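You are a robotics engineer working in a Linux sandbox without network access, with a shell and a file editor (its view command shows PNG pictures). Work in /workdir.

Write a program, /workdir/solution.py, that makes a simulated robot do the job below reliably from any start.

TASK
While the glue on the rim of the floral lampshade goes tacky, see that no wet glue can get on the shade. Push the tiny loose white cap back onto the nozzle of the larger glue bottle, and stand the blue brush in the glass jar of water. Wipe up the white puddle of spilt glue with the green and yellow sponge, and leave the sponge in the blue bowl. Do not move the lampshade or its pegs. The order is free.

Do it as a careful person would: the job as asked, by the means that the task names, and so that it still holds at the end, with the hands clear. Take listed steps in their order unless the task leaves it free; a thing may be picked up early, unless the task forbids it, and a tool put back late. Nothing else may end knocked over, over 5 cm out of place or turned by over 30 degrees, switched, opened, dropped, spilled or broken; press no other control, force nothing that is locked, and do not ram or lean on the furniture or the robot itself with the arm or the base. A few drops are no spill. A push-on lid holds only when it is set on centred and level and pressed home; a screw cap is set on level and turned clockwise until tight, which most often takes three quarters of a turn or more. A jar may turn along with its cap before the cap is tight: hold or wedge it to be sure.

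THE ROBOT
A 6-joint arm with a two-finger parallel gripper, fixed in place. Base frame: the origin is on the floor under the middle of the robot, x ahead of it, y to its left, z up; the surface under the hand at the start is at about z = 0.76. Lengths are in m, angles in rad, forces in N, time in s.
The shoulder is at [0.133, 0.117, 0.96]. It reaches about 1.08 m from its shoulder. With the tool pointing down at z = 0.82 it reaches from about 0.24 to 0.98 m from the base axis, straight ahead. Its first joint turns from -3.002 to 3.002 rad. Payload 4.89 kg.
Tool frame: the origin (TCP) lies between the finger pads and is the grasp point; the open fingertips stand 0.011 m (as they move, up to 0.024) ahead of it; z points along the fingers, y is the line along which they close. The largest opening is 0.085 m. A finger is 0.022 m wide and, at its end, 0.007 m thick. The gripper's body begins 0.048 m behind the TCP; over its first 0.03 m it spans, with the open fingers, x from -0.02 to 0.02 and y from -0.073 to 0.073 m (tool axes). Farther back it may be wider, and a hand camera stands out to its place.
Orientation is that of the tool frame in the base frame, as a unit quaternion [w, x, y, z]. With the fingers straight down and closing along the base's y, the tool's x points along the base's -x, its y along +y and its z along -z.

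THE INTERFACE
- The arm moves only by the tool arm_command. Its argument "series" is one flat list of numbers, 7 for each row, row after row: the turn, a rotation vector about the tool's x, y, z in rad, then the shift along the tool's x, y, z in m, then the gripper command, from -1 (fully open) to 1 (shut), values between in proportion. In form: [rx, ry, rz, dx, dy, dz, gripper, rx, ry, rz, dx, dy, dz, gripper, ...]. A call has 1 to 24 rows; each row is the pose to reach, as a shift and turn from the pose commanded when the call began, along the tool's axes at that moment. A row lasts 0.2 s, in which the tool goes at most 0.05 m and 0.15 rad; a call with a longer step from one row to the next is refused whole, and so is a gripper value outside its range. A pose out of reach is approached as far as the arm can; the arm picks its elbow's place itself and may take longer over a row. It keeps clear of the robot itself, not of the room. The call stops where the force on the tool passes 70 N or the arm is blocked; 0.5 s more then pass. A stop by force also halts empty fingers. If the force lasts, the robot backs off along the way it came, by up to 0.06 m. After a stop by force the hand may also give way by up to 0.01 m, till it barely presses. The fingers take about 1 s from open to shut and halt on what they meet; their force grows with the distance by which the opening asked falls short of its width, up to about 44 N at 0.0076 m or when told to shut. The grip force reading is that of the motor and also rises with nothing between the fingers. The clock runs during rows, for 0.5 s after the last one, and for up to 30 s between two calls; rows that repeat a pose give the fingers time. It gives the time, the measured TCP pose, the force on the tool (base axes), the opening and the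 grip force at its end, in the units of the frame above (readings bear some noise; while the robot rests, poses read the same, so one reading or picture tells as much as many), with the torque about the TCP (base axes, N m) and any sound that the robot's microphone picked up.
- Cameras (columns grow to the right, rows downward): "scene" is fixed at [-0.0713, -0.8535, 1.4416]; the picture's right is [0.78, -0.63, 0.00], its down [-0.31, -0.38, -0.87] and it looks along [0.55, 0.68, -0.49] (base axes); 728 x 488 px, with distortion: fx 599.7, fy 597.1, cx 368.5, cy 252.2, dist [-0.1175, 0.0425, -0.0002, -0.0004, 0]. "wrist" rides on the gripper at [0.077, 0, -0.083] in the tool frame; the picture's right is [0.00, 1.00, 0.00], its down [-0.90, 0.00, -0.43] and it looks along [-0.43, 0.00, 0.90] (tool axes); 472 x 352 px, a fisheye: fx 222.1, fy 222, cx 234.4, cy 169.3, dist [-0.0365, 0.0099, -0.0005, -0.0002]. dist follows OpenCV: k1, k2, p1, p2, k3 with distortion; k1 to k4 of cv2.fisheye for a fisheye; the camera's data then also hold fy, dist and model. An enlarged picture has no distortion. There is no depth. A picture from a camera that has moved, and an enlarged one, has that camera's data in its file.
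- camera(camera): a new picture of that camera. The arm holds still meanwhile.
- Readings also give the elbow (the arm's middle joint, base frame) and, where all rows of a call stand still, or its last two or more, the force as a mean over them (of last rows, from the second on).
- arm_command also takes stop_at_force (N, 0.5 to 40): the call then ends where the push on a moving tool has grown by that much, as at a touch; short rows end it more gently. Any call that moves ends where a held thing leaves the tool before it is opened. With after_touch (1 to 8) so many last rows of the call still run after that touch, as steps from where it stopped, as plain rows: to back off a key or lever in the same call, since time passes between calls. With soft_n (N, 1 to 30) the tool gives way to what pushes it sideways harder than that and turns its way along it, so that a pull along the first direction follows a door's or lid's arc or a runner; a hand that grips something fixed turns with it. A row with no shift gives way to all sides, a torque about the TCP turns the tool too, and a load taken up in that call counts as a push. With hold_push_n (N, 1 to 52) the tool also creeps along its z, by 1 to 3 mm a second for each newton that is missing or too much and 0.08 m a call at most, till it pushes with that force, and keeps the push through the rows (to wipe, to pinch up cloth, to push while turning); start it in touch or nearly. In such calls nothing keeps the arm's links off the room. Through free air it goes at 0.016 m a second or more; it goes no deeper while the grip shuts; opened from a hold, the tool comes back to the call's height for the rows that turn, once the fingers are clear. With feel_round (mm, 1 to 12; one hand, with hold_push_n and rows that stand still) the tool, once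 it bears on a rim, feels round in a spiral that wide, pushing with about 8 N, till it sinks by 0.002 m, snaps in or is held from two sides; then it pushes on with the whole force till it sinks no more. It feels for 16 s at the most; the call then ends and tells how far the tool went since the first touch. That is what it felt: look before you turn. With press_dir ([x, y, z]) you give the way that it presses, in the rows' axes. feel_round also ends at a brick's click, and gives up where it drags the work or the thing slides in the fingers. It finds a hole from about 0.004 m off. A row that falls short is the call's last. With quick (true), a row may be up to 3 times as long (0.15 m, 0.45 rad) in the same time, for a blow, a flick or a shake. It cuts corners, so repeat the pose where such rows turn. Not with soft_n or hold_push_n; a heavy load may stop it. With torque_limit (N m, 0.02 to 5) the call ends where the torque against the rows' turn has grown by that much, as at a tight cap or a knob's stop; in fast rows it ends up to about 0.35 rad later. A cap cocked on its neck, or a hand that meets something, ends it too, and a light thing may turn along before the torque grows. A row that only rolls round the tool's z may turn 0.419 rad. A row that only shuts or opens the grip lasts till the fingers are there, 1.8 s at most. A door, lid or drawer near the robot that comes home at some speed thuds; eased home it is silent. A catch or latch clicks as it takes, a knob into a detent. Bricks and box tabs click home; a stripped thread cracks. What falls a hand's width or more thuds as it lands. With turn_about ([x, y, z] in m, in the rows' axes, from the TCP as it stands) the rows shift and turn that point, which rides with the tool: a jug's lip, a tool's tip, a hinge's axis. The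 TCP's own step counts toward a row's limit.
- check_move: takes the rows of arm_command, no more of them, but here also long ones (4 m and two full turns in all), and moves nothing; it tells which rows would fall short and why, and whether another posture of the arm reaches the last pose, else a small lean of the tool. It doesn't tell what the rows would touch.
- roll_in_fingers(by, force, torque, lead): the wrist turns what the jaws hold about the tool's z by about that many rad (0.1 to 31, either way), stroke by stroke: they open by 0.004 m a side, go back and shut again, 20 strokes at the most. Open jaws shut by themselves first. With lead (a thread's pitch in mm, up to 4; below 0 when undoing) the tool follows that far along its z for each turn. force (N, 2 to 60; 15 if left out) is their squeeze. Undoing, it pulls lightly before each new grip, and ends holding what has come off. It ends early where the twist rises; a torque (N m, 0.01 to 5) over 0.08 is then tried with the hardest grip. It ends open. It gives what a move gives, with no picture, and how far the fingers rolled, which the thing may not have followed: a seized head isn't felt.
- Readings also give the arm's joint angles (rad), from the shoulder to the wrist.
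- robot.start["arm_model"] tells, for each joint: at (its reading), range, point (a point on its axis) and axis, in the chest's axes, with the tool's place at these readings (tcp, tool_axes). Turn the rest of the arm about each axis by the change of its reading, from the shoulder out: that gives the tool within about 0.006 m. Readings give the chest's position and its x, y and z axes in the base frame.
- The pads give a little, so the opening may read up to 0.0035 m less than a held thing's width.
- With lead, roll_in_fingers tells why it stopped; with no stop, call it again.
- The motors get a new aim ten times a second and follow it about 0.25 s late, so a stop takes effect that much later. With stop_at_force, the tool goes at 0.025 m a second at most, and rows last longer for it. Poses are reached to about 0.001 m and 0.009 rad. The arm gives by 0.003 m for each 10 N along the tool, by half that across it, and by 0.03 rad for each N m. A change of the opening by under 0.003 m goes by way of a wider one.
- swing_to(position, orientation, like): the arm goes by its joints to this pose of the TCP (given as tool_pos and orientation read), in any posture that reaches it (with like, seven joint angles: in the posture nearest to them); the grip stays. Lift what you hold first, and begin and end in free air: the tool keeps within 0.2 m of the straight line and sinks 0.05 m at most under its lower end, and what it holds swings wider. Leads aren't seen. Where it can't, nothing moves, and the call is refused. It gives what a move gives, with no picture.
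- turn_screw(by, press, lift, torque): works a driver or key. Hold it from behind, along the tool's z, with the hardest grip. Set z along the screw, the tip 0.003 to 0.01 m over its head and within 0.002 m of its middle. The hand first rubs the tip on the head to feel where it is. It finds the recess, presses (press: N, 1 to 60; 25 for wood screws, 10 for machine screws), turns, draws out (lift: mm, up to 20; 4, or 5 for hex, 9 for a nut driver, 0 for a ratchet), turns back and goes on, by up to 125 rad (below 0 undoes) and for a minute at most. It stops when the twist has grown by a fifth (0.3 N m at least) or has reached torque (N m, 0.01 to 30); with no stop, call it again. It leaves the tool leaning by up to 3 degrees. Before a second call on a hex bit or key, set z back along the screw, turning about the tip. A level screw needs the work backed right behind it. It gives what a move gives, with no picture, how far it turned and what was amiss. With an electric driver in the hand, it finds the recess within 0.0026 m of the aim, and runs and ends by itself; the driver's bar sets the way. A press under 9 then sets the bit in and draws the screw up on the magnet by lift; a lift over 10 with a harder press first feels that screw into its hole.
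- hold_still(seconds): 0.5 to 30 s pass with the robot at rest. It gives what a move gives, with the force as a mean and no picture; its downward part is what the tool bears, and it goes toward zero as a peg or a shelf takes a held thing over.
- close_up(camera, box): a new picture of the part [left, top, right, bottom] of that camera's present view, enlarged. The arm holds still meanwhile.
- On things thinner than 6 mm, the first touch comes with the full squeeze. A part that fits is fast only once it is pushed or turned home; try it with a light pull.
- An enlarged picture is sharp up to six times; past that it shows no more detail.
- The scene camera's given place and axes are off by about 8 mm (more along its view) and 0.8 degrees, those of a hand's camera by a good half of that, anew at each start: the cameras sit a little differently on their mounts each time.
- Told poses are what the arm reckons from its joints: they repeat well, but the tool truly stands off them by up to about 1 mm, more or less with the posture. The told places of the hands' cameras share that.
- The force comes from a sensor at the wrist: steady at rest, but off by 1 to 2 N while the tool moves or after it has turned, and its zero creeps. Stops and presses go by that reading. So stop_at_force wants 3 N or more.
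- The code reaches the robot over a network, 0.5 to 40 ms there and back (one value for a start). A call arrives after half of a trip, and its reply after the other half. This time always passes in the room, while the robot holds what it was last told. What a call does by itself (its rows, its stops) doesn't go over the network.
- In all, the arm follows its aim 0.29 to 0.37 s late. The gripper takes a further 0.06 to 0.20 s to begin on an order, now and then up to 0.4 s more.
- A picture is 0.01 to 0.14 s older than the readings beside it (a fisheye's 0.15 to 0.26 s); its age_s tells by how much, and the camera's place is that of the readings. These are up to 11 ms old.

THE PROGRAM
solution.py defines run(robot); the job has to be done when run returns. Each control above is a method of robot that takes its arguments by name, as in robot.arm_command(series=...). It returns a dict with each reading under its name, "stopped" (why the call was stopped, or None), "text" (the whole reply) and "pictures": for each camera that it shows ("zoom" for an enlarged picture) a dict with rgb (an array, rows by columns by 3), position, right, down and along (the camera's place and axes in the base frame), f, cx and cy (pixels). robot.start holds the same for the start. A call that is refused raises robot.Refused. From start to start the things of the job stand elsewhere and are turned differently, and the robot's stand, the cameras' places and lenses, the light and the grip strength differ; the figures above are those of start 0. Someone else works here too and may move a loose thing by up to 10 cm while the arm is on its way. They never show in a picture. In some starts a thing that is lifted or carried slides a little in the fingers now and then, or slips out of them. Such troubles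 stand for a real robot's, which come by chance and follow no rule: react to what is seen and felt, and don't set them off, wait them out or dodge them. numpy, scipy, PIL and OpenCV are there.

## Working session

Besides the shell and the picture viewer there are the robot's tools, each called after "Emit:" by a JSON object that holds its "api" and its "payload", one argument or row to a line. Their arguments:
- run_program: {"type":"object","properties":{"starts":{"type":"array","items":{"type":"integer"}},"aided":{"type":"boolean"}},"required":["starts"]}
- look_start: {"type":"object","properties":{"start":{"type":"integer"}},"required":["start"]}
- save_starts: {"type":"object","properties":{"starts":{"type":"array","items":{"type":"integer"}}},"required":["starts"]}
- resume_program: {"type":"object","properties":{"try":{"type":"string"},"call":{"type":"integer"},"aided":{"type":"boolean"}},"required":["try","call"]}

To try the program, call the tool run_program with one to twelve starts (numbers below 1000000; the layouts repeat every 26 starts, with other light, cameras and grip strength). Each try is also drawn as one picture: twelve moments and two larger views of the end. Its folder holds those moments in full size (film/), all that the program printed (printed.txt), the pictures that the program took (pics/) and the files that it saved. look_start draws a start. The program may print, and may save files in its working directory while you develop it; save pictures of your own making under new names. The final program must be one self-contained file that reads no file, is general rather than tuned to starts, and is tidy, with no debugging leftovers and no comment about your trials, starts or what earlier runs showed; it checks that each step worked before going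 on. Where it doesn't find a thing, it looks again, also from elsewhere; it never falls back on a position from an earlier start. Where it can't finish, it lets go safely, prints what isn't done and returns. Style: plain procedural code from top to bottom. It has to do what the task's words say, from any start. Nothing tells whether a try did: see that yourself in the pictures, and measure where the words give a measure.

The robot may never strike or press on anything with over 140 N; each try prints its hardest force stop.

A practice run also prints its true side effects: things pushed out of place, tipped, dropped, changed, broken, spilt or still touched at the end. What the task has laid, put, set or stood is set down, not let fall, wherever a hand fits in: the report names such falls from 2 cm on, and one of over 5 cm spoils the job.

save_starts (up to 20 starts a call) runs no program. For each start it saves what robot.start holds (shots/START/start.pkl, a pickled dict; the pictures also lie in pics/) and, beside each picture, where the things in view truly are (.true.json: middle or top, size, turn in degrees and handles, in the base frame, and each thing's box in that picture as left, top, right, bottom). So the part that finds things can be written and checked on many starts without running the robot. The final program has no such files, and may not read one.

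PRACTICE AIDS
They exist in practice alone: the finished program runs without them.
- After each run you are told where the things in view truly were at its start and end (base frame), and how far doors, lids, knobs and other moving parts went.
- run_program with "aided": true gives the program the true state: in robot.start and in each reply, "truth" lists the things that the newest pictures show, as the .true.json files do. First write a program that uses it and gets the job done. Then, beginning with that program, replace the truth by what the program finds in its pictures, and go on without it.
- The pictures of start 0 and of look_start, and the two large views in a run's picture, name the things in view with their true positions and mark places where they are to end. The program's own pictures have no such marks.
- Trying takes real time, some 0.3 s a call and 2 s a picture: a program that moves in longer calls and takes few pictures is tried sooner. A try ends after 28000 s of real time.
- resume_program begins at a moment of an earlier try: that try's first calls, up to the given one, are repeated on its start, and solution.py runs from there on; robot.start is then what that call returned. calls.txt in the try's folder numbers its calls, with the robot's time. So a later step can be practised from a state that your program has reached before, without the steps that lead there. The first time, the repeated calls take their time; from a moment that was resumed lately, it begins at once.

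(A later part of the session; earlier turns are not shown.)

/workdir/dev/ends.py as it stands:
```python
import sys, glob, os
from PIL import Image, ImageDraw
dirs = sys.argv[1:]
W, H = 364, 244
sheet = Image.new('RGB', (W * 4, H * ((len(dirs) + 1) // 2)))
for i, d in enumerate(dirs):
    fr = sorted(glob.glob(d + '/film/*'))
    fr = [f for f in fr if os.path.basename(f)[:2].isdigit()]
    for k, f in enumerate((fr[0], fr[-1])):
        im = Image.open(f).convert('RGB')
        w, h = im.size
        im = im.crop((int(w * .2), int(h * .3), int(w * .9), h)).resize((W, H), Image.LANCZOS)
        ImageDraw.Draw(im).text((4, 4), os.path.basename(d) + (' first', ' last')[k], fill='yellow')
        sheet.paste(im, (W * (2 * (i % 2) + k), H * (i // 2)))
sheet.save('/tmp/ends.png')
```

Emit:
{"api": "run_program", "payload": {
  "starts": [444,448,449,450,451,452,453,454,455,456,457,458]
}}

```text
start 444: the program ran to its end; ended at 312 s after 232 calls; force stops 0; side effects: none; picture: runs/054_start444/film.png
truly, at the start (base frame, m): glue nozzle middle [0.773, -0.401, 0.919], turned -167.0 degrees; glue brush middle [0.441, -0.155, 0.764], turned 5.0 degrees; brush jar middle [0.587, -0.31, 0.805], turned 124.0 degrees; sponge middle [0.62, -0.53, 0.776]; water bowl middle [0.436, -0.693, 0.783], turned 19.0 degrees; light bulb middle [0.915, 0.05, 1.087], turned -90.0 degrees; shade ring middle [0.915, 0.05, 1.03], turned -90.0 degrees; lining panel middle [0.685, -0.05, 0.76], turned -86.0 degrees; double-sided tape roll middle [0.7, -0.23, 0.766], turned -90.0 degrees; swing tag middle [0.66, 0.14, 0.76], turned -10.0 degrees
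truly, at the end (base frame, m): glue nozzle middle [0.773, -0.4, 0.919], turned -167.0 degrees; glue brush middle [0.606, -0.302, 0.846], turned -150.0 degrees; brush jar middle [0.587, -0.31, 0.805], turned 124.0 degrees; sponge middle [0.438, -0.695, 0.79]; water bowl middle [0.436, -0.693, 0.783], turned 19.0 degrees; nozzle cap middle [0.773, -0.4, 0.934], turned -103.0 degrees; large glue bottle middle [0.773, -0.4, 0.834], turned -167.0 degrees; tucking tool middle [0.686, -0.431, 0.765], turned -65.0 degrees; double-sided tape roll middle [0.7, -0.23, 0.766], turned -90.0 degrees
truly, parts that move: peg lever turns from 0 (shut) to 15 (open) degrees: 7.3 at the start, 7.3 to 7.3 on the way, 7.3 at the end; peg lever turns from 0 (shut) to 15 (open) degrees: 7.3 at the start, 7.3 to 7.3 on the way, 7.3 at the end; peg lever turns from 0 (shut) to 15 (open) degrees: 7.3 at the start, 7.3 to 7.3 on the way, 7.3 at the end; kit box lid turns from 0 (shut) to 170 (open) degrees: 0 at the start, 0 to 0 on the way, 0 at the end; peg lever turns from 0 (shut) to 15 (open) degrees: 7.3 at the start, 7.3 to 7.3 on the way, 7.3 at the end; lamp switch turns from -11 (shut) to 11 (open) degrees: -11 at the start, -11 to -11 on the way, -11 at the end; peg lever turns from 0 (shut) to 15 (open) degrees: -0 at the start, -0 to -0 on the way, -0 at the end; peg lever turns from 0 (shut) to 15 (open) degrees: -0 at the start, -0 to -0 on the way, -0 at the end
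All done.

start 448: the program ran to its end; ended at 325 s after 231 calls; force stops 0; side effects: none; picture: runs/054_start448/film.png
truly, at the start (base frame, m): glue nozzle middle [0.817, -0.227, 0.919], turned 90.0 degrees; glue brush middle [0.359, -0.259, 0.764], turned 82.0 degrees; brush jar middle [0.492, -0.26, 0.805], turned -99.0 degrees; sponge middle [0.52, -0.53, 0.776]; water bowl middle [0.357, -0.536, 0.783], turned 114.0 degrees
truly, at the end (base frame, m): glue nozzle middle [0.817, -0.227, 0.919], turned 90.0 degrees; glue brush middle [0.491, -0.26, 0.858], turned -99.0 degrees; brush jar middle [0.492, -0.26, 0.805], turned -99.0 degrees; sponge middle [0.357, -0.537, 0.791]; water bowl middle [0.357, -0.536, 0.783], turned 114.0 degrees; nozzle cap middle [0.817, -0.227, 0.934], turned -90.0 degrees; double-sided tape roll middle [0.6, -0.23, 0.766], turned -90.0 degrees; tucking tool middle [0.586, -0.432, 0.765], turned -65.0 degrees; kit box lid middle [0.872, -0.439, 0.914], turned to 0.0 degrees (shut 0.0, open 170.0); lampshade kit box middle [0.887, -0.421, 0.914], turned -52.0 degrees; large glue bottle middle [0.817, -0.227, 0.834], turned 90.0 degrees
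truly, parts that move: kit box lid turns from 0 (shut) to 170 (open) degrees: 0 at the start, 0 to 0 on the way, 0 at the end; lamp switch turns from -11 (shut) to 11 (open) degrees: -11 at the start, -11 to -11 on the way, -11 at the end; peg lever turns from 0 (shut) to 15 (open) degrees: 7.3 at the start, -0 to 7.3 on the way, -0 at the end; peg lever turns from 0 (shut) to 15 (open) degrees: 7.3 at the start, 7.3 to 7.3 on the way, 7.3 at the end; peg lever turns from 0 (shut) to 15 (open) degrees: 7.3 at the start, 7.3 to 7.3 on the way, 7.3 at the end; peg lever turns from 0 (shut) to 15 (open) degrees: 7.3 at the start, 7.3 to 7.3 on the way, 7.3 at the end; peg lever turns from 0 (shut) to 15 (open) degrees: -0 at the start, -0 to -0 on the way, -0 at the end; peg lever turns from 0 (shut) to 15 (open) degrees: -0 at the start, -0 to -0 on the way, -0 at the end
All done.

start 449: the program ran to its end; ended at 364 s after 281 calls; force stops 0; side effects: none; picture: runs/054_start449/film.png
truly, at the start (base frame, m): glue nozzle middle [0.771, -0.368, 0.919], turned 69.0 degrees; glue brush middle [0.32, -0.294, 0.764], turned 34.0 degrees; brush jar middle [0.545, -0.22, 0.805], turned -94.0 degrees; sponge middle [0.57, -0.48, 0.776]; water bowl middle [0.375, -0.625, 0.783], turned 78.0 degrees; double-sided tape roll middle [0.65, -0.18, 0.766], turned -90.0 degrees; tucking tool middle [0.636, -0.381, 0.765], turned -65.0 degrees; large glue bottle middle [0.771, -0.368, 0.834], turned 69.0 degrees; light bulb middle [0.865, 0.1, 1.087], turned -90.0 degrees; lining panel middle [0.635, 0.0, 0.76], turned -86.0 degrees
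truly, at the end (base frame, m): glue nozzle middle [0.771, -0.368, 0.919], turned 70.0 degrees; glue brush middle [0.568, -0.213, 0.855], turned -163.0 degrees; brush jar middle [0.545, -0.22, 0.805], turned -94.0 degrees; sponge middle [0.376, -0.626, 0.79]; water bowl middle [0.375, -0.625, 0.783], turned 78.0 degrees; nozzle cap middle [0.771, -0.368, 0.934], turned -76.0 degrees; large glue bottle middle [0.771, -0.368, 0.834], turned 70.0 degrees; tucking tool middle [0.636, -0.381, 0.765], turned -65.0 degrees; double-sided tape roll middle [0.65, -0.18, 0.766], turned -90.0 degrees; clothes peg middle [0.757, -0.639, 0.91], turned 17.0 degrees
truly, parts that move: kit box lid turns from 0 (shut) to 170 (open) degrees: 0 at the start, 0 to 0 on the way, 0 at the end; peg lever turns from 0 (shut) to 15 (open) degrees: 7.3 at the start, 7.3 to 7.3 on the way, 7.3 at the end; peg lever turns from 0 (shut) to 15 (open) degrees: 7.3 at the start, 7.3 to 7.3 on the way, 7.3 at the end; peg lever turns from 0 (shut) to 15 (open) degrees: 7.3 at the start, 7.3 to 7.3 on the way, 7.3 at the end; peg lever turns from 0 (shut) to 15 (open) degrees: -0 at the start, -0 to -0 on the way, -0 at the end; peg lever turns from 0 (shut) to 15 (open) degrees: -0 at the start, -0 to -0 on the way, -0 at the end; peg lever turns from 0 (shut) to 15 (open) degrees: 7.3 at the start, 7.3 to 7.3 on the way, 7.3 at the end; lamp switch turns from -11 (shut) to 11 (open) degrees: -11 at the start, -11 to -11 on the way, -11 at the end
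Setback: the brush is not where it was
All done.

start 450: the program ran to its end; ended at 325 s after 230 calls; force stops 0; side effects: none; picture: runs/054_start450/film.png
truly, at the start (base frame, m): glue nozzle middle [0.913, -0.19, 0.919], turned 113.0 degrees; glue brush middle [0.442, -0.173, 0.764], turned -97.0 degrees; brush jar middle [0.599, -0.235, 0.805], turned -2.0 degrees; sponge middle [0.62, -0.48, 0.776]; water bowl middle [0.407, -0.462, 0.783], turned -170.0 degrees
truly, at the end (base frame, m): glue nozzle middle [0.913, -0.19, 0.919], turned 113.0 degrees; glue brush middle [0.598, -0.237, 0.858], turned 84.0 degrees; brush jar middle [0.599, -0.235, 0.805], turned -2.0 degrees; sponge middle [0.407, -0.463, 0.79]; water bowl middle [0.407, -0.462, 0.783], turned -171.0 degrees; tucking tool middle [0.686, -0.381, 0.765], turned -65.0 degrees; double-sided tape roll middle [0.7, -0.18, 0.766], turned -90.0 degrees
truly, parts that move: peg lever turns from 0 (shut) to 15 (open) degrees: 7.3 at the start, 7.3 to 7.3 on the way, 7.3 at the end; peg lever turns from 0 (shut) to 15 (open) degrees: 7.3 at the start, 7.3 to 7.3 on the way, 7.3 at the end; peg lever turns from 0 (shut) to 15 (open) degrees: 7.3 at the start, 7.3 to 7.3 on the way, 7.3 at the end; peg lever turns from 0 (shut) to 15 (open) degrees: -0 at the start, -0 to -0 on the way, -0 at the end; peg lever turns from 0 (shut) to 15 (open) degrees: 7.3 at the start, 7.3 to 7.3 on the way, 7.3 at the end; kit box lid turns from 0 (shut) to 170 (open) degrees: 0 at the start, 0 to 0 on the way, 0 at the end; peg lever turns from 0 (shut) to 15 (open) degrees: 7.3 at the start, 7.3 to 7.3 on the way, 7.3 at the end; lamp switch turns from -11 (shut) to 11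 (open) degrees: -11 at the start, -11 to -11 on the way, -11 at the end
All done.

start 451: the program ran to its end; ended at 310 s after 230 calls; force stops 0; side effects: none; picture: runs/054_start451/film.png
truly, at the start (base frame, m): glue nozzle middle [0.755, -0.223, 0.919], turned -150.0 degrees; glue brush middle [0.301, -0.412, 0.764], turned 125.0 degrees; brush jar middle [0.56, -0.27, 0.805], turned -90.0 degrees; sponge middle [0.57, -0.48, 0.776]; water bowl middle [0.355, -0.607, 0.783], turned -114.0 degrees; light bulb middle [0.865, 0.1, 1.087], turned -90.0 degrees; shade ring middle [0.865, 0.1, 1.03], turned -90.0 degrees; lining panel middle [0.635, 0.0, 0.76], turned -86.0 degrees; large glue bottle middle [0.755, -0.223, 0.834], turned -150.0 degrees; double-sided tape roll middle [0.65, -0.18, 0.766], turned -90.0 degrees; lamp switch middle [0.815, 0.1, 0.796], turned to -11.0 degrees (shut -11.0, open 11.0)
truly, at the end (base frame, m): glue nozzle middle [0.755, -0.223, 0.919], turned -150.0 degrees; glue brush middle [0.551, -0.251, 0.846], turned -60.0 degrees; brush jar middle [0.56, -0.27, 0.805], turned -90.0 degrees; sponge middle [0.356, -0.609, 0.79]; water bowl middle [0.355, -0.607, 0.783], turned -114.0 degrees; nozzle cap middle [0.755, -0.223, 0.934], turned -118.0 degrees; large glue bottle middle [0.755, -0.223, 0.834], turned -150.0 degrees; tucking tool middle [0.636, -0.381, 0.765], turned -65.0 degrees; double-sided tape roll middle [0.65, -0.18, 0.766], turned -90.0 degrees; clothes peg middle [0.757, -0.639, 0.91], turned 17.0 degrees; kit box lid middle [0.922, -0.389, 0.914], turned to 0.0 degrees (shut 0.0, open 170.0)
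truly, parts that move: lamp switch turns from -11 (shut) to 11 (open) degrees: -11 at the start, -11 to -11 on the way, -11 at the end; kit box lid turns from 0 (shut) to 170 (open) degrees: 0 at the start, 0 to 0 on the way, 0 at the end; peg lever turns from 0 (shut) to 15 (open) degrees: 7.3 at the start, 7.3 to 7.3 on the way, 7.3 at the end; peg lever turns from 0 (shut) to 15 (open) degrees: 7.3 at the start, 7.3 to 7.3 on the way, 7.3 at the end; peg lever turns from 0 (shut) to 15 (open) degrees: 7.3 at the start, 7.3 to 7.3 on the way, 7.3 at the end; peg lever turns from 0 (shut) to 15 (open) degrees: -0 at the start, -0 to -0 on the way, -0 at the end; peg lever turns from 0 (shut) to 15 (open) degrees: 7.3 at the start, -0 to 7.3 on the way, 7.3 at the end; peg lever turns from 0 (shut) to 15 (open) degrees: -0 at the start, -0 to -0 on the way, -0 at the end
All done.

start 452: the program ran to its end; ended at 317 s after 231 calls; force stops 0; side effects: none; picture: runs/054_start452/film.png
truly, at the start (base frame, m): glue nozzle middle [0.699, -0.55, 0.919], turned 90.0 degrees; glue brush middle [0.358, -0.174, 0.764], turned 176.0 degrees; brush jar middle [0.546, -0.283, 0.805], turned -101.0 degrees; sponge middle [0.57, -0.53, 0.776]; water bowl middle [0.344, -0.764, 0.783], turned 41.0 degrees
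truly, at the end (base frame, m): glue nozzle middle [0.699, -0.55, 0.919], turned 90.0 degrees; glue brush middle [0.522, -0.282, 0.854], turned 0.0 degrees; brush jar middle [0.546, -0.283, 0.805], turned -101.0 degrees; sponge middle [0.345, -0.766, 0.79]; water bowl middle [0.344, -0.764, 0.783], turned 41.0 degrees; nozzle cap middle [0.699, -0.55, 0.934], turned -90.0 degrees; tucking tool middle [0.636, -0.431, 0.765], turned -65.0 degrees; double-sided tape roll middle [0.65, -0.23, 0.766], turned -90.0 degrees; large glue bottle middle [0.699, -0.55, 0.834], turned 90.0 degrees
truly, parts that move: peg lever turns from 0 (shut) to 15 (open) degrees: 7.3 at the start, 7.3 to 7.3 on the way, 7.3 at the end; peg lever turns from 0 (shut) to 15 (open) degrees: 7.3 at the start, 7.3 to 7.3 on the way, 7.3 at the end; peg lever turns from 0 (shut) to 15 (open) degrees: 7.3 at the start, 7.3 to 7.3 on the way, 7.3 at the end; peg lever turns from 0 (shut) to 15 (open) degrees: 7.3 at the start, 7.3 to 7.3 on the way, 7.3 at the end; kit box lid turns from 0 (shut) to 170 (open) degrees: 0 at the start, 0 to 0 on the way, 0 at the end; lamp switch turns from -11 (shut) to 11 (open) degrees: -11 at the start, -11 to -11 on the way, -11 at the end; peg lever turns from 0 (shut) to 15 (open) degrees: -0 at the start, -0 to -0 on the way, -0 at the end; peg lever turns from 0 (shut) to 15 (open) degrees: -0 at the start, -0 to -0 on the way, -0 at the end
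All done.

start 453: the program ran to its end; ended at 368 s after 283 calls; force stops 0; side effects: none; picture: runs/054_start453/film.png
truly, at the start (base frame, m): glue nozzle middle [0.674, -0.331, 0.919], turned 95.0 degrees; glue brush middle [0.288, -0.423, 0.764], turned -96.0 degrees; brush jar middle [0.56, -0.32, 0.805], turned -90.0 degrees; sponge middle [0.538, -0.551, 0.776]; water bowl middle [0.441, -0.771, 0.783], turned 135.0 degrees; large glue bottle middle [0.674, -0.331, 0.834], turned 95.0 degrees; tucking tool middle [0.636, -0.432, 0.765], turned -65.0 degrees; nozzle cap middle [0.7, -0.5, 0.774], turned -90.0 degrees; double-sided tape roll middle [0.65, -0.23, 0.766], turned -90.0 degrees; clothes peg middle [0.757, -0.689, 0.91], turned 17.0 degrees; peg lever middle [0.762, -0.694, 0.907], turned to 7.3 degrees (shut 0.0, open 15.0)
truly, at the end (base frame, m): glue nozzle middle [0.675, -0.331, 0.919], turned 95.0 degrees; glue brush middle [0.56, -0.341, 0.846], turned 89.0 degrees; brush jar middle [0.56, -0.32, 0.805], turned -90.0 degrees; sponge middle [0.441, -0.772, 0.79]; water bowl middle [0.441, -0.771, 0.783], turned 135.0 degrees; nozzle cap middle [0.675, -0.331, 0.934], turned -59.0 degrees; large glue bottle middle [0.675, -0.331, 0.834], turned 95.0 degrees; tucking tool middle [0.636, -0.432, 0.765], turned -65.0 degrees; double-sided tape roll middle [0.65, -0.23, 0.766], turned -90.0 degrees
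truly, parts that move: peg lever turns from 0 (shut) to 15 (open) degrees: 7.3 at the start, 7.3 to 7.3 on the way, 7.3 at the end; peg lever turns from 0 (shut) to 15 (open) degrees: 7.3 at the start, 7.3 to 7.3 on the way, 7.3 at the end; peg lever turns from 0 (shut) to 15 (open) degrees: 7.3 at the start, 7.3 to 7.3 on the way, 7.3 at the end; peg lever turns from 0 (shut) to 15 (open) degrees: 7.3 at the start, 7.3 to 7.3 on the way, 7.3 at the end; kit box lid turns from 0 (shut) to 170 (open) degrees: 0 at the start, 0 to 0 on the way, 0 at the end; lamp switch turns from -11 (shut) to 11 (open) degrees: -11 at the start, -11 to -11 on the way, -11 at the end; peg lever turns from 0 (shut) to 15 (open) degrees: -0 at the start, -0 to -0 on the way, -0 at the end; peg lever turns from 0 (shut) to 15 (open) degrees: -0 at the start, -0 to -0 on the way, -0 at the end
Setback: a move ended early: the thing has left the fingers
All done.

start 454: the program ran to its end; ended at 325 s after 231 calls; force stops 0; side effects: none; picture: runs/054_start454/film.png
truly, at the start (base frame, m): glue nozzle middle [0.759, -0.31, 0.919], turned -130.0 degrees; glue brush middle [0.309, -0.513, 0.764], turned 76.0 degrees; brush jar middle [0.535, -0.344, 0.805], turned 172.0 degrees; sponge middle [0.712, -0.558, 0.776]; water bowl middle [0.392, -0.746, 0.783], turned -17.0 degrees; large glue bottle middle [0.759, -0.31, 0.834], turned -130.0 degrees; double-sided tape roll middle [0.65, -0.18, 0.766], turned -90.0 degrees
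truly, at the end (base frame, m): glue nozzle middle [0.759, -0.31, 0.919], turned -130.0 degrees; glue brush middle [0.542, -0.325, 0.846], turned -105.0 degrees; brush jar middle [0.535, -0.344, 0.805], turned 172.0 degrees; sponge middle [0.392, -0.746, 0.79]; water bowl middle [0.392, -0.746, 0.783], turned -17.0 degrees; nozzle cap middle [0.759, -0.31, 0.934], turned -15.0 degrees; large glue bottle middle [0.759, -0.31, 0.834], turned -130.0 degrees; tucking tool middle [0.636, -0.381, 0.765], turned -65.0 degrees; double-sided tape roll middle [0.65, -0.18, 0.766], turned -90.0 degrees; clothes peg middle [0.757, -0.639, 0.91], turned 17.0 degrees; kit box lid middle [0.922, -0.389, 0.914], turned to 0.0 degrees (shut 0.0, open 170.0)
truly, parts that move: kit box lid turns from 0 (shut) to 170 (open) degrees: 0 at the start, 0 to 0 on the way, 0 at the end; peg lever turns from 0 (shut) to 15 (open) degrees: 7.3 at the start, 7.3 to 7.3 on the way, 7.3 at the end; peg lever turns from 0 (shut) to 15 (open) degrees: 7.3 at the start, 7.3 to 7.3 on the way, 7.3 at the end; peg lever turns from 0 (shut) to 15 (open) degrees: 7.3 at the start, 7.3 to 7.3 on the way, 7.3 at the end; peg lever turns from 0 (shut) to 15 (open) degrees: -0 at the start, -0 to -0 on the way, -0 at the end; peg lever turns from 0 (shut) to 15 (open) degrees: 7.3 at the start, 7.3 to 7.3 on the way, 7.3 at the end; lamp switch turns from -11 (shut) to 11 (open) degrees: -11 at the start, -11 to -11 on the way, -11 at the end; peg lever turns from 0 (shut) to 15 (open) degrees: -0 at the start, -0 to -0 on the way, -0 at the end
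All done.

start 455: the program ran to its end; ended at 314 s after 230 calls; force stops 0; side effects: none; picture: runs/054_start455/film.png
truly, at the start (base frame, m): glue nozzle middle [0.753, -0.235, 0.919], turned -33.0 degrees; glue brush middle [0.427, -0.11, 0.764], turned -161.0 degrees; brush jar middle [0.56, -0.27, 0.805], turned -90.0 degrees; sponge middle [0.57, -0.48, 0.776]; water bowl middle [0.461, -0.751, 0.783], turned 144.0 degrees; light bulb middle [0.865, 0.1, 1.087], turned -90.0 degrees; shade ring middle [0.865, 0.1, 1.03], turned -90.0 degrees; swing tag middle [0.61, 0.19, 0.76], turned -10.0 degrees; lining panel middle [0.635, 0.0, 0.76], turned -86.0 degrees; ink pad lid middle [0.62, 0.296, 0.775], turned to -0.0 degrees (shut 0.0, open 115.0)
truly, at the end (base frame, m): glue nozzle middle [0.753, -0.235, 0.919], turned -33.0 degrees; glue brush middle [0.537, -0.276, 0.854], turned 15.0 degrees; brush jar middle [0.56, -0.27, 0.805], turned -90.0 degrees; sponge middle [0.462, -0.752, 0.79]; water bowl middle [0.461, -0.751, 0.783], turned 144.0 degrees; nozzle cap middle [0.753, -0.235, 0.934], turned -119.0 degrees; large glue bottle middle [0.753, -0.235, 0.834], turned -33.0 degrees; tucking tool middle [0.636, -0.381, 0.765], turned -65.0 degrees; double-sided tape roll middle [0.65, -0.18, 0.766], turned -90.0 degrees; clothes peg middle [0.757, -0.639, 0.91], turned 17.0 degrees; kit box lid middle [0.922, -0.389, 0.914], turned to 0.0 degrees (shut 0.0, open 170.0)
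truly, parts that move: ink pad lid turns from 0 (shut) to 115 (open) degrees: -0 at the start, -0 to -0 on the way, -0 at the end; lamp switch turns from -11 (shut) to 11 (open) degrees: -11 at the start, -11 to -11 on the way, -11 at the end; kit box lid turns from 0 (shut) to 170 (open) degrees: 0 at the start, 0 to 0 on the way, 0 at the end; peg lever turns from 0 (shut) to 15 (open) degrees: 7.3 at the start, 7.3 to 7.3 on the way, 7.3 at the end; peg lever turns from 0 (shut) to 15 (open) degrees: 7.3 at the start, 7.3 to 7.3 on the way, 7.3 at the end; peg lever turns from 0 (shut) to 15 (open) degrees: 7.3 at the start, 7.3 to 7.3 on the way, 7.3 at the end; peg lever turns from 0 (shut) to 15 (open) degrees: 7.3 at the start, 7.3 to 7.3 on the way, 7.3 at the end; peg lever turns from 0 (shut) to 15 (open) degrees: -0 at the start, -0 to -0 on the way, -0 at the end
All done.

start 456: the program ran to its end; ended at 382 s after 287 calls; force stops 0; side effects: none; picture: runs/054_start456/film.png
truly, at the start (base frame, m): glue nozzle middle [0.745, -0.338, 0.919], turned 18.0 degrees; glue brush middle [0.349, -0.361, 0.764], turned -49.0 degrees; brush jar middle [0.56, -0.27, 0.805], turned -90.0 degrees; sponge middle [0.558, -0.496, 0.776]; water bowl middle [0.352, -0.64, 0.783], turned 10.0 degrees
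truly, at the end (base frame, m): glue nozzle middle [0.745, -0.338, 0.919], turned 18.0 degrees; glue brush middle [0.578, -0.261, 0.846], turned -151.0 degrees; brush jar middle [0.56, -0.27, 0.805], turned -90.0 degrees; sponge middle [0.352, -0.641, 0.79]; water bowl middle [0.352, -0.64, 0.783], turned 10.0 degrees; nozzle cap middle [0.745, -0.338, 0.934], turned -71.0 degrees; large glue bottle middle [0.745, -0.338, 0.834], turned 18.0 degrees; tucking tool middle [0.636, -0.382, 0.765], turned -65.0 degrees; double-sided tape roll middle [0.65, -0.18, 0.766], turned -90.0 degrees; clothes peg middle [0.757, -0.639, 0.91], turned 17.0 degrees
truly, parts that move: kit box lid turns from 0 (shut) to 170 (open) degrees: 0 at the start, 0 to 0 on the way, 0 at the end; peg lever turns from 0 (shut) to 15 (open) degrees: 7.3 at the start, 7.3 to 7.3 on the way, 7.3 at the end; peg lever turns from 0 (shut) to 15 (open) degrees: 7.3 at the start, 7.3 to 7.3 on the way, 7.3 at the end; peg lever turns from 0 (shut) to 15 (open) degrees: 7.3 at the start, 7.3 to 7.3 on the way, 7.3 at the end; peg lever turns from 0 (shut) to 15 (open) degrees: -0 at the start, -0 to -0 on the way, -0 at the end; peg lever turns from 0 (shut) to 15 (open) degrees: 7.3 at the start, 7.3 to 7.3 on the way, 7.3 at the end; peg lever turns from 0 (shut) to 15 (open) degrees: 7.3 at the start, 7.3 to 7.3 on the way, 7.3 at the end; lamp switch turns from -11 (shut) to 11 (open) degrees: -11 at the start, -11 to -11 on the way, -11 at the end
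Setback: a move ended early: the thing has left the fingers
All done.

start 457: the program ran to its end; ended at 311 s after 231 calls; force stops 0; side effects: none; picture: runs/054_start457/film.png
truly, at the start (base frame, m): glue nozzle middle [0.771, -0.423, 0.919], turned 42.0 degrees; glue brush middle [0.382, -0.216, 0.764], turned -160.0 degrees; brush jar middle [0.56, -0.32, 0.805], turned -90.0 degrees; sponge middle [0.57, -0.53, 0.776]; water bowl middle [0.367, -0.562, 0.783], turned 53.0 degrees; double-sided tape roll middle [0.65, -0.23, 0.766], turned -90.0 degrees; large glue bottle middle [0.771, -0.423, 0.834], turned 42.0 degrees; light bulb middle [0.865, 0.05, 1.087], turned -90.0 degrees; tucking tool middle [0.636, -0.432, 0.765], turned -65.0 degrees; shade ring middle [0.865, 0.05, 1.03], turned -90.0 degrees; lining panel middle [0.635, -0.05, 0.76], turned -86.0 degrees; kit box lid middle [0.922, -0.439, 0.914], turned to 0.0 degrees (shut 0.0, open 170.0)
truly, at the end (base frame, m): glue nozzle middle [0.772, -0.422, 0.919], turned 42.0 degrees; glue brush middle [0.536, -0.326, 0.855], turned 15.0 degrees; brush jar middle [0.56, -0.32, 0.805], turned -90.0 degrees; sponge middle [0.369, -0.563, 0.79]; water bowl middle [0.367, -0.562, 0.783], turned 53.0 degrees; nozzle cap middle [0.772, -0.422, 0.934], turned -90.0 degrees; large glue bottle middle [0.772, -0.422, 0.834], turned 42.0 degrees; tucking tool middle [0.636, -0.432, 0.765], turned -65.0 degrees; double-sided tape roll middle [0.65, -0.23, 0.766], turned -90.0 degrees
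truly, parts that move: kit box lid turns from 0 (shut) to 170 (open) degrees: 0 at the start, 0 to 0 on the way, 0 at the end; peg lever turns from 0 (shut) to 15 (open) degrees: 7.3 at the start, 7.3 to 7.3 on the way, 7.3 at the end; peg lever turns from 0 (shut) to 15 (open) degrees: 7.3 at the start, 7.3 to 7.3 on the way, 7.3 at the end; peg lever turns from 0 (shut) to 15 (open) degrees: 7.3 at the start, 7.3 to 7.3 on the way, 7.3 at the end; peg lever turns from 0 (shut) to 15 (open) degrees: 7.3 at the start, 7.3 to 7.3 on the way, 7.3 at the end; lamp switch turns from -11 (shut) to 11 (open) degrees: -11 at the start, -11 to -11 on the way, -11 at the end; peg lever turns from 0 (shut) to 15 (open) degrees: -0 at the start, -0 to -0 on the way, -0 at the end; peg lever turns from 0 (shut) to 15 (open) degrees: -0 at the start, -0 to -0 on the way, -0 at the end
All done.

start 458: the program ran to its end; ended at 321 s after 230 calls; force stops 0; side effects: none; picture: runs/054_start458/film.png
truly, at the start (base frame, m): glue nozzle middle [0.715, -0.534, 0.919], turned 172.0 degrees; glue brush middle [0.413, -0.244, 0.764], turned -70.0 degrees; brush jar middle [0.56, -0.27, 0.805], turned -90.0 degrees; sponge middle [0.57, -0.48, 0.776]; water bowl middle [0.364, -0.602, 0.783], turned -102.0 degrees
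truly, at the end (base frame, m): glue nozzle middle [0.715, -0.534, 0.919], turned 172.0 degrees; glue brush middle [0.56, -0.271, 0.858], turned 105.0 degrees; brush jar middle [0.56, -0.27, 0.805], turned -90.0 degrees; sponge middle [0.366, -0.601, 0.791]; water bowl middle [0.364, -0.602, 0.783], turned -102.0 degrees; nozzle cap middle [0.715, -0.534, 0.934], turned -78.0 degrees; tucking tool middle [0.636, -0.382, 0.765], turned -65.0 degrees; large glue bottle middle [0.715, -0.534, 0.834], turned 172.0 degrees; double-sided tape roll middle [0.65, -0.18, 0.766], turned -90.0 degrees; clothes peg middle [0.757, -0.639, 0.91], turned 17.0 degrees; kit box lid middle [0.922, -0.389, 0.914], turned to 0.0 degrees (shut 0.0, open 170.0)
truly, parts that move: kit box lid turns from 0 (shut) to 170 (open) degrees: 0 at the start, 0 to 0 on the way, 0 at the end; peg lever turns from 0 (shut) to 15 (open) degrees: 7.3 at the start, 7.3 to 7.3 on the way, 7.3 at the end; peg lever turns from 0 (shut) to 15 (open) degrees: 7.3 at the start, 7.3 to 7.3 on the way, 7.3 at the end; peg lever turns from 0 (shut) to 15 (open) degrees: 7.3 at the start, 7.3 to 7.3 on the way, 7.3 at the end; peg lever turns from 0 (shut) to 15 (open) degrees: -0 at the start, -0 to -0 on the way, -0 at the end; peg lever turns from 0 (shut) to 15 (open) degrees: 7.3 at the start, 7.3 to 7.3 on the way, 7.3 at the end; lamp switch turns from -11 (shut) to 11 (open) degrees: -11 at the start, -11 to -11 on the way, -11 at the end; peg lever turns from 0 (shut) to 15 (open) degrees: -0 at the start, -0 to -0 on the way, -0 at the end
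All done.
```

```bash
cd /workdir; cmp solution.py dev/final_054.py && echo same; ls -d runs/054_start4??; python3 dev/ends.py runs/054_start4??; ls -la /tmp/ends.png
```

```text
same
runs/054_start444
runs/054_start448
runs/054_start449
runs/054_start450
runs/054_start451
runs/054_start452
runs/054_start453
runs/054_start454
runs/054_start455
runs/054_start456
runs/054_start457
runs/054_start458
-rw-r--r-- 1 agent agent 3239902 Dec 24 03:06 /tmp/ends.png
```

```bash
cd /workdir; for s in 449 450 453 456 448 451; do echo "=== $s"; cat runs/054_start$s/printed.txt | tail -25; done
```

```text
=== 449
Setback: the brush is not where it was
All done.
=== 450
All done.
=== 453
Setback: a move ended early: the thing has left the fingers
All done.
=== 456
Setback: a move ended early: the thing has left the fingers
All done.
=== 448
All done.
=== 451
All done.
```

View /tmp/ends.png

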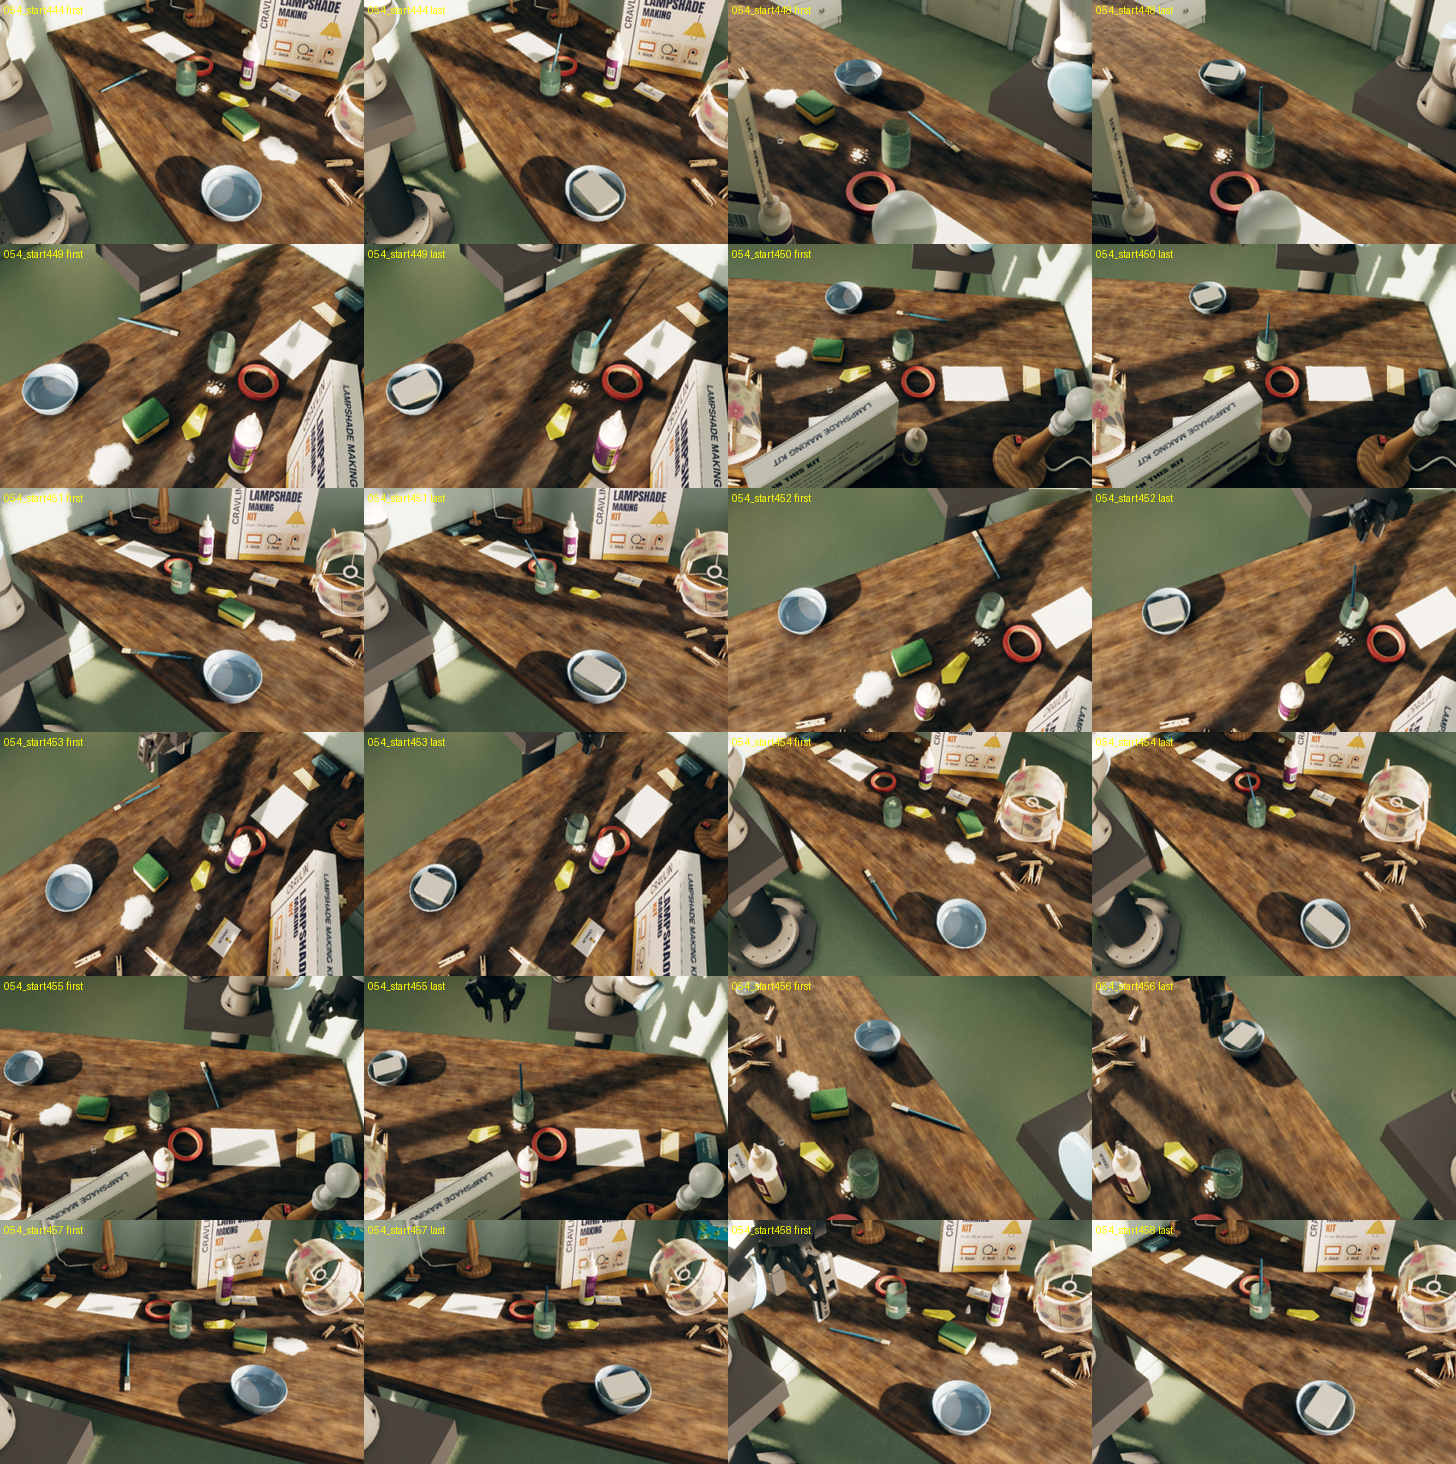

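```bash
cd /workdir; cat dev/ends.py; ls runs/054_start450 runs/054_start450/film; ls runs/054_start450/pics | tail -20; for s in 453 456; do echo "=== $s"; grep -n -i -B6 -A3 "left the" runs/054_start$s/calls.txt | cut -c1-260; done
```

```text
import sys, glob, os
from PIL import Image, ImageDraw
dirs = sys.argv[1:]
W, H = 364, 244
sheet = Image.new('RGB', (W * 4, H * ((len(dirs) + 1) // 2)))
for i, d in enumerate(dirs):
    fr = sorted(glob.glob(d + '/film/*'))
    fr = [f for f in fr if os.path.basename(f)[:2].isdigit()]
    for k, f in enumerate((fr[0], fr[-1])):
        im = Image.open(f).convert('RGB')
        w, h = im.size
        im = im.crop((int(w * .2), int(h * .3), int(w * .9), h)).resize((W, H), Image.LANCZOS)
        ImageDraw.Draw(im).text((4, 4), os.path.basename(d) + (' first', ' last')[k], fill='yellow')
        sheet.paste(im, (W * (2 * (i % 2) + k), H * (i // 2)))
sheet.save('/tmp/ends.png')
runs/054_start450:
calls.txt
film
film.png
pics
printed.txt
solution.py

runs/054_start450/film:
00_0s.png
01_17s.png
02_32s.png
03_49s.png
04_65s.png
05_113s.png
06_134s.png
07_166s.png
08_199s.png
09_239s.png
10_283s.png
11_325s.png
218_wrist.json
218_wrist.png
219_zoom.json
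219_zoom.png
227_wrist.json
227_wrist.png
234_wrist.json
234_wrist.png
235_zoom.json
235_zoom.png
239_wrist.json
239_wrist.png
246_wrist.json
246_wrist.png
252_wrist.json
252_wrist.png
257_wrist.json
257_wrist.png
261_wrist.json
261_wrist.png
=== 453
=== 456
```

```bash
cd /workdir; head -5 runs/054_start453/calls.txt | cut -c1-250; wc -l runs/054_start45[036]/calls.txt; ls runs/054_start450/pics/*.png | xargs -n1 basename | tr '\n' ' '; echo; for s in 453 456; do echo "== $s"; ls runs/054_start$s/film | tr '\n' ' '; echo; ls runs/054_start$s/pics/*.png | xargs -n1 basename | tr '\n' ' '; echo; done
python3 - <<'E'
from PIL import Image, ImageDraw
import glob,os
fs=sorted(glob.glob('/workdir/runs/054_start450/pics/*_zoom.png'))[-12:]
S=Image.new('RGB',(4*360,3*300))
for i,f in enumerate(fs):
    im=Image.open(f).convert('RGB'); im.thumbnail((360,300)); ImageDraw.Draw(im).text((4,4),os.path.basename(f),fill='yellow'); S.paste(im,(360*(i%4),300*(i//4)))
S.save('/tmp/z450.png')
E
```

```text
1 1.0 s arm_command
2 3.3 s arm_command
3 4.3 s hold_still
4 4.3 s camera
5 5.3 s arm_command
  230 runs/054_start450/calls.txt
  283 runs/054_start453/calls.txt
  287 runs/054_start456/calls.txt
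  800 total
000_scene.png 000_wrist.png 005_wrist.png 008_wrist.png 012_wrist.png 015_wrist.png 019_wrist.png 022_wrist.png 026_wrist.png 029_wrist.png 033_wrist.png 036_wrist.png 040_wrist.png 043_wrist.png 047_wrist.png 050_wrist.png 053_wrist.png 057_wrist.png 060_wrist.png 064_wrist.png 067_wrist.png 071_wrist.png 074_wrist.png 078_wrist.png 082_wrist.png 085_wrist.png 089_wrist.png 092_wrist.png 096_wrist.png 099_wrist.png 105_wrist.png 106_zoom.png 113_wrist.png 141_wrist.png 142_zoom.png 147_wrist.png 148_zoom.png 155_wrist.png 162_wrist.png 166_wrist.png 171_wrist.png 172_zoom.png 176_wrist.png 177_zoom.png 183_wrist.png 184_zoom.png 191_wrist.png 198_wrist.png 199_zoom.png 218_wrist.png 219_zoom.png 227_wrist.png 234_wrist.png 235_zoom.png 239_wrist.png 246_wrist.png 252_wrist.png 257_wrist.png 261_wrist.png 
== 453
00_0s.png 01_16s.png 02_34s.png 03_53s.png 04_74s.png 05_120s.png 06_160s.png 07_191s.png 08_226s.png 09_271s.png 10_318s.png 11_368s.png 
000_scene.png 000_wrist.png 004_wrist.png 008_wrist.png 011_wrist.png 015_wrist.png 018_wrist.png 022_wrist.png 025_wrist.png 029_wrist.png 032_wrist.png 035_wrist.png 039_wrist.png 042_wrist.png 046_wrist.png 049_wrist.png 052_wrist.png 056_wrist.png 059_wrist.png 063_wrist.png 066_wrist.png 069_wrist.png 073_wrist.png 076_wrist.png 080_wrist.png 083_wrist.png 087_wrist.png 090_wrist.png 094_wrist.png 097_wrist.png 103_wrist.png 104_zoom.png 111_wrist.png 141_wrist.png 142_zoom.png 146_wrist.png 147_zoom.png 155_wrist.png 161_wrist.png 166_wrist.png 170_wrist.png 171_zoom.png 175_wrist.png 176_zoom.png 182_wrist.png 183_zoom.png 190_wrist.png 202_wrist.png 203_zoom.png 208_wrist.png 209_zoom.png 214_wrist.png 218_wrist.png 223_wrist.png 227_wrist.png 228_zoom.png 233_wrist.png 234_zoom.png 238_wrist.png 239_zoom.png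 246_wrist.png 253_wrist.png 254_zoom.png 272_wrist.png 273_zoom.png 282_wrist.png 289_wrist.png 290_zoom.png 294_wrist.png 300_wrist.png 307_wrist.png 311_wrist.png 315_wrist.png 
== 456
00_0s.png 01_16s.png 02_32s.png 03_57s.png 04_79s.png 05_127s.png 06_156s.png 07_188s.png 08_225s.png 09_282s.png 10_331s.png 11_382s.png 
000_scene.png 000_wrist.png 005_wrist.png 008_wrist.png 012_wrist.png 015_wrist.png 019_wrist.png 022_wrist.png 026_wrist.png 029_wrist.png 033_wrist.png 036_wrist.png 040_wrist.png 043_wrist.png 046_wrist.png 050_wrist.png 053_wrist.png 057_wrist.png 060_wrist.png 063_wrist.png 067_wrist.png 070_wrist.png 074_wrist.png 077_wrist.png 081_wrist.png 084_wrist.png 088_wrist.png 091_wrist.png 095_wrist.png 098_wrist.png 104_wrist.png 105_zoom.png 112_wrist.png 142_wrist.png 143_zoom.png 147_wrist.png 148_zoom.png 156_wrist.png 162_wrist.png 167_wrist.png 171_wrist.png 172_zoom.png 176_wrist.png 177_zoom.png 183_wrist.png 184_zoom.png 191_wrist.png 203_wrist.png 204_zoom.png 209_wrist.png 210_zoom.png 215_wrist.png 219_wrist.png 225_wrist.png 229_wrist.png 230_zoom.png 235_wrist.png 236_zoom.png 240_wrist.png 241_zoom.png 248_wrist.png 255_wrist.png 256_zoom.png 276_wrist.png 277_zoom.png 287_wrist.png 294_wrist.png 295_zoom.png 299_wrist.png 305_wrist.png 312_wrist.png 316_wrist.png 320_wrist.png 
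```

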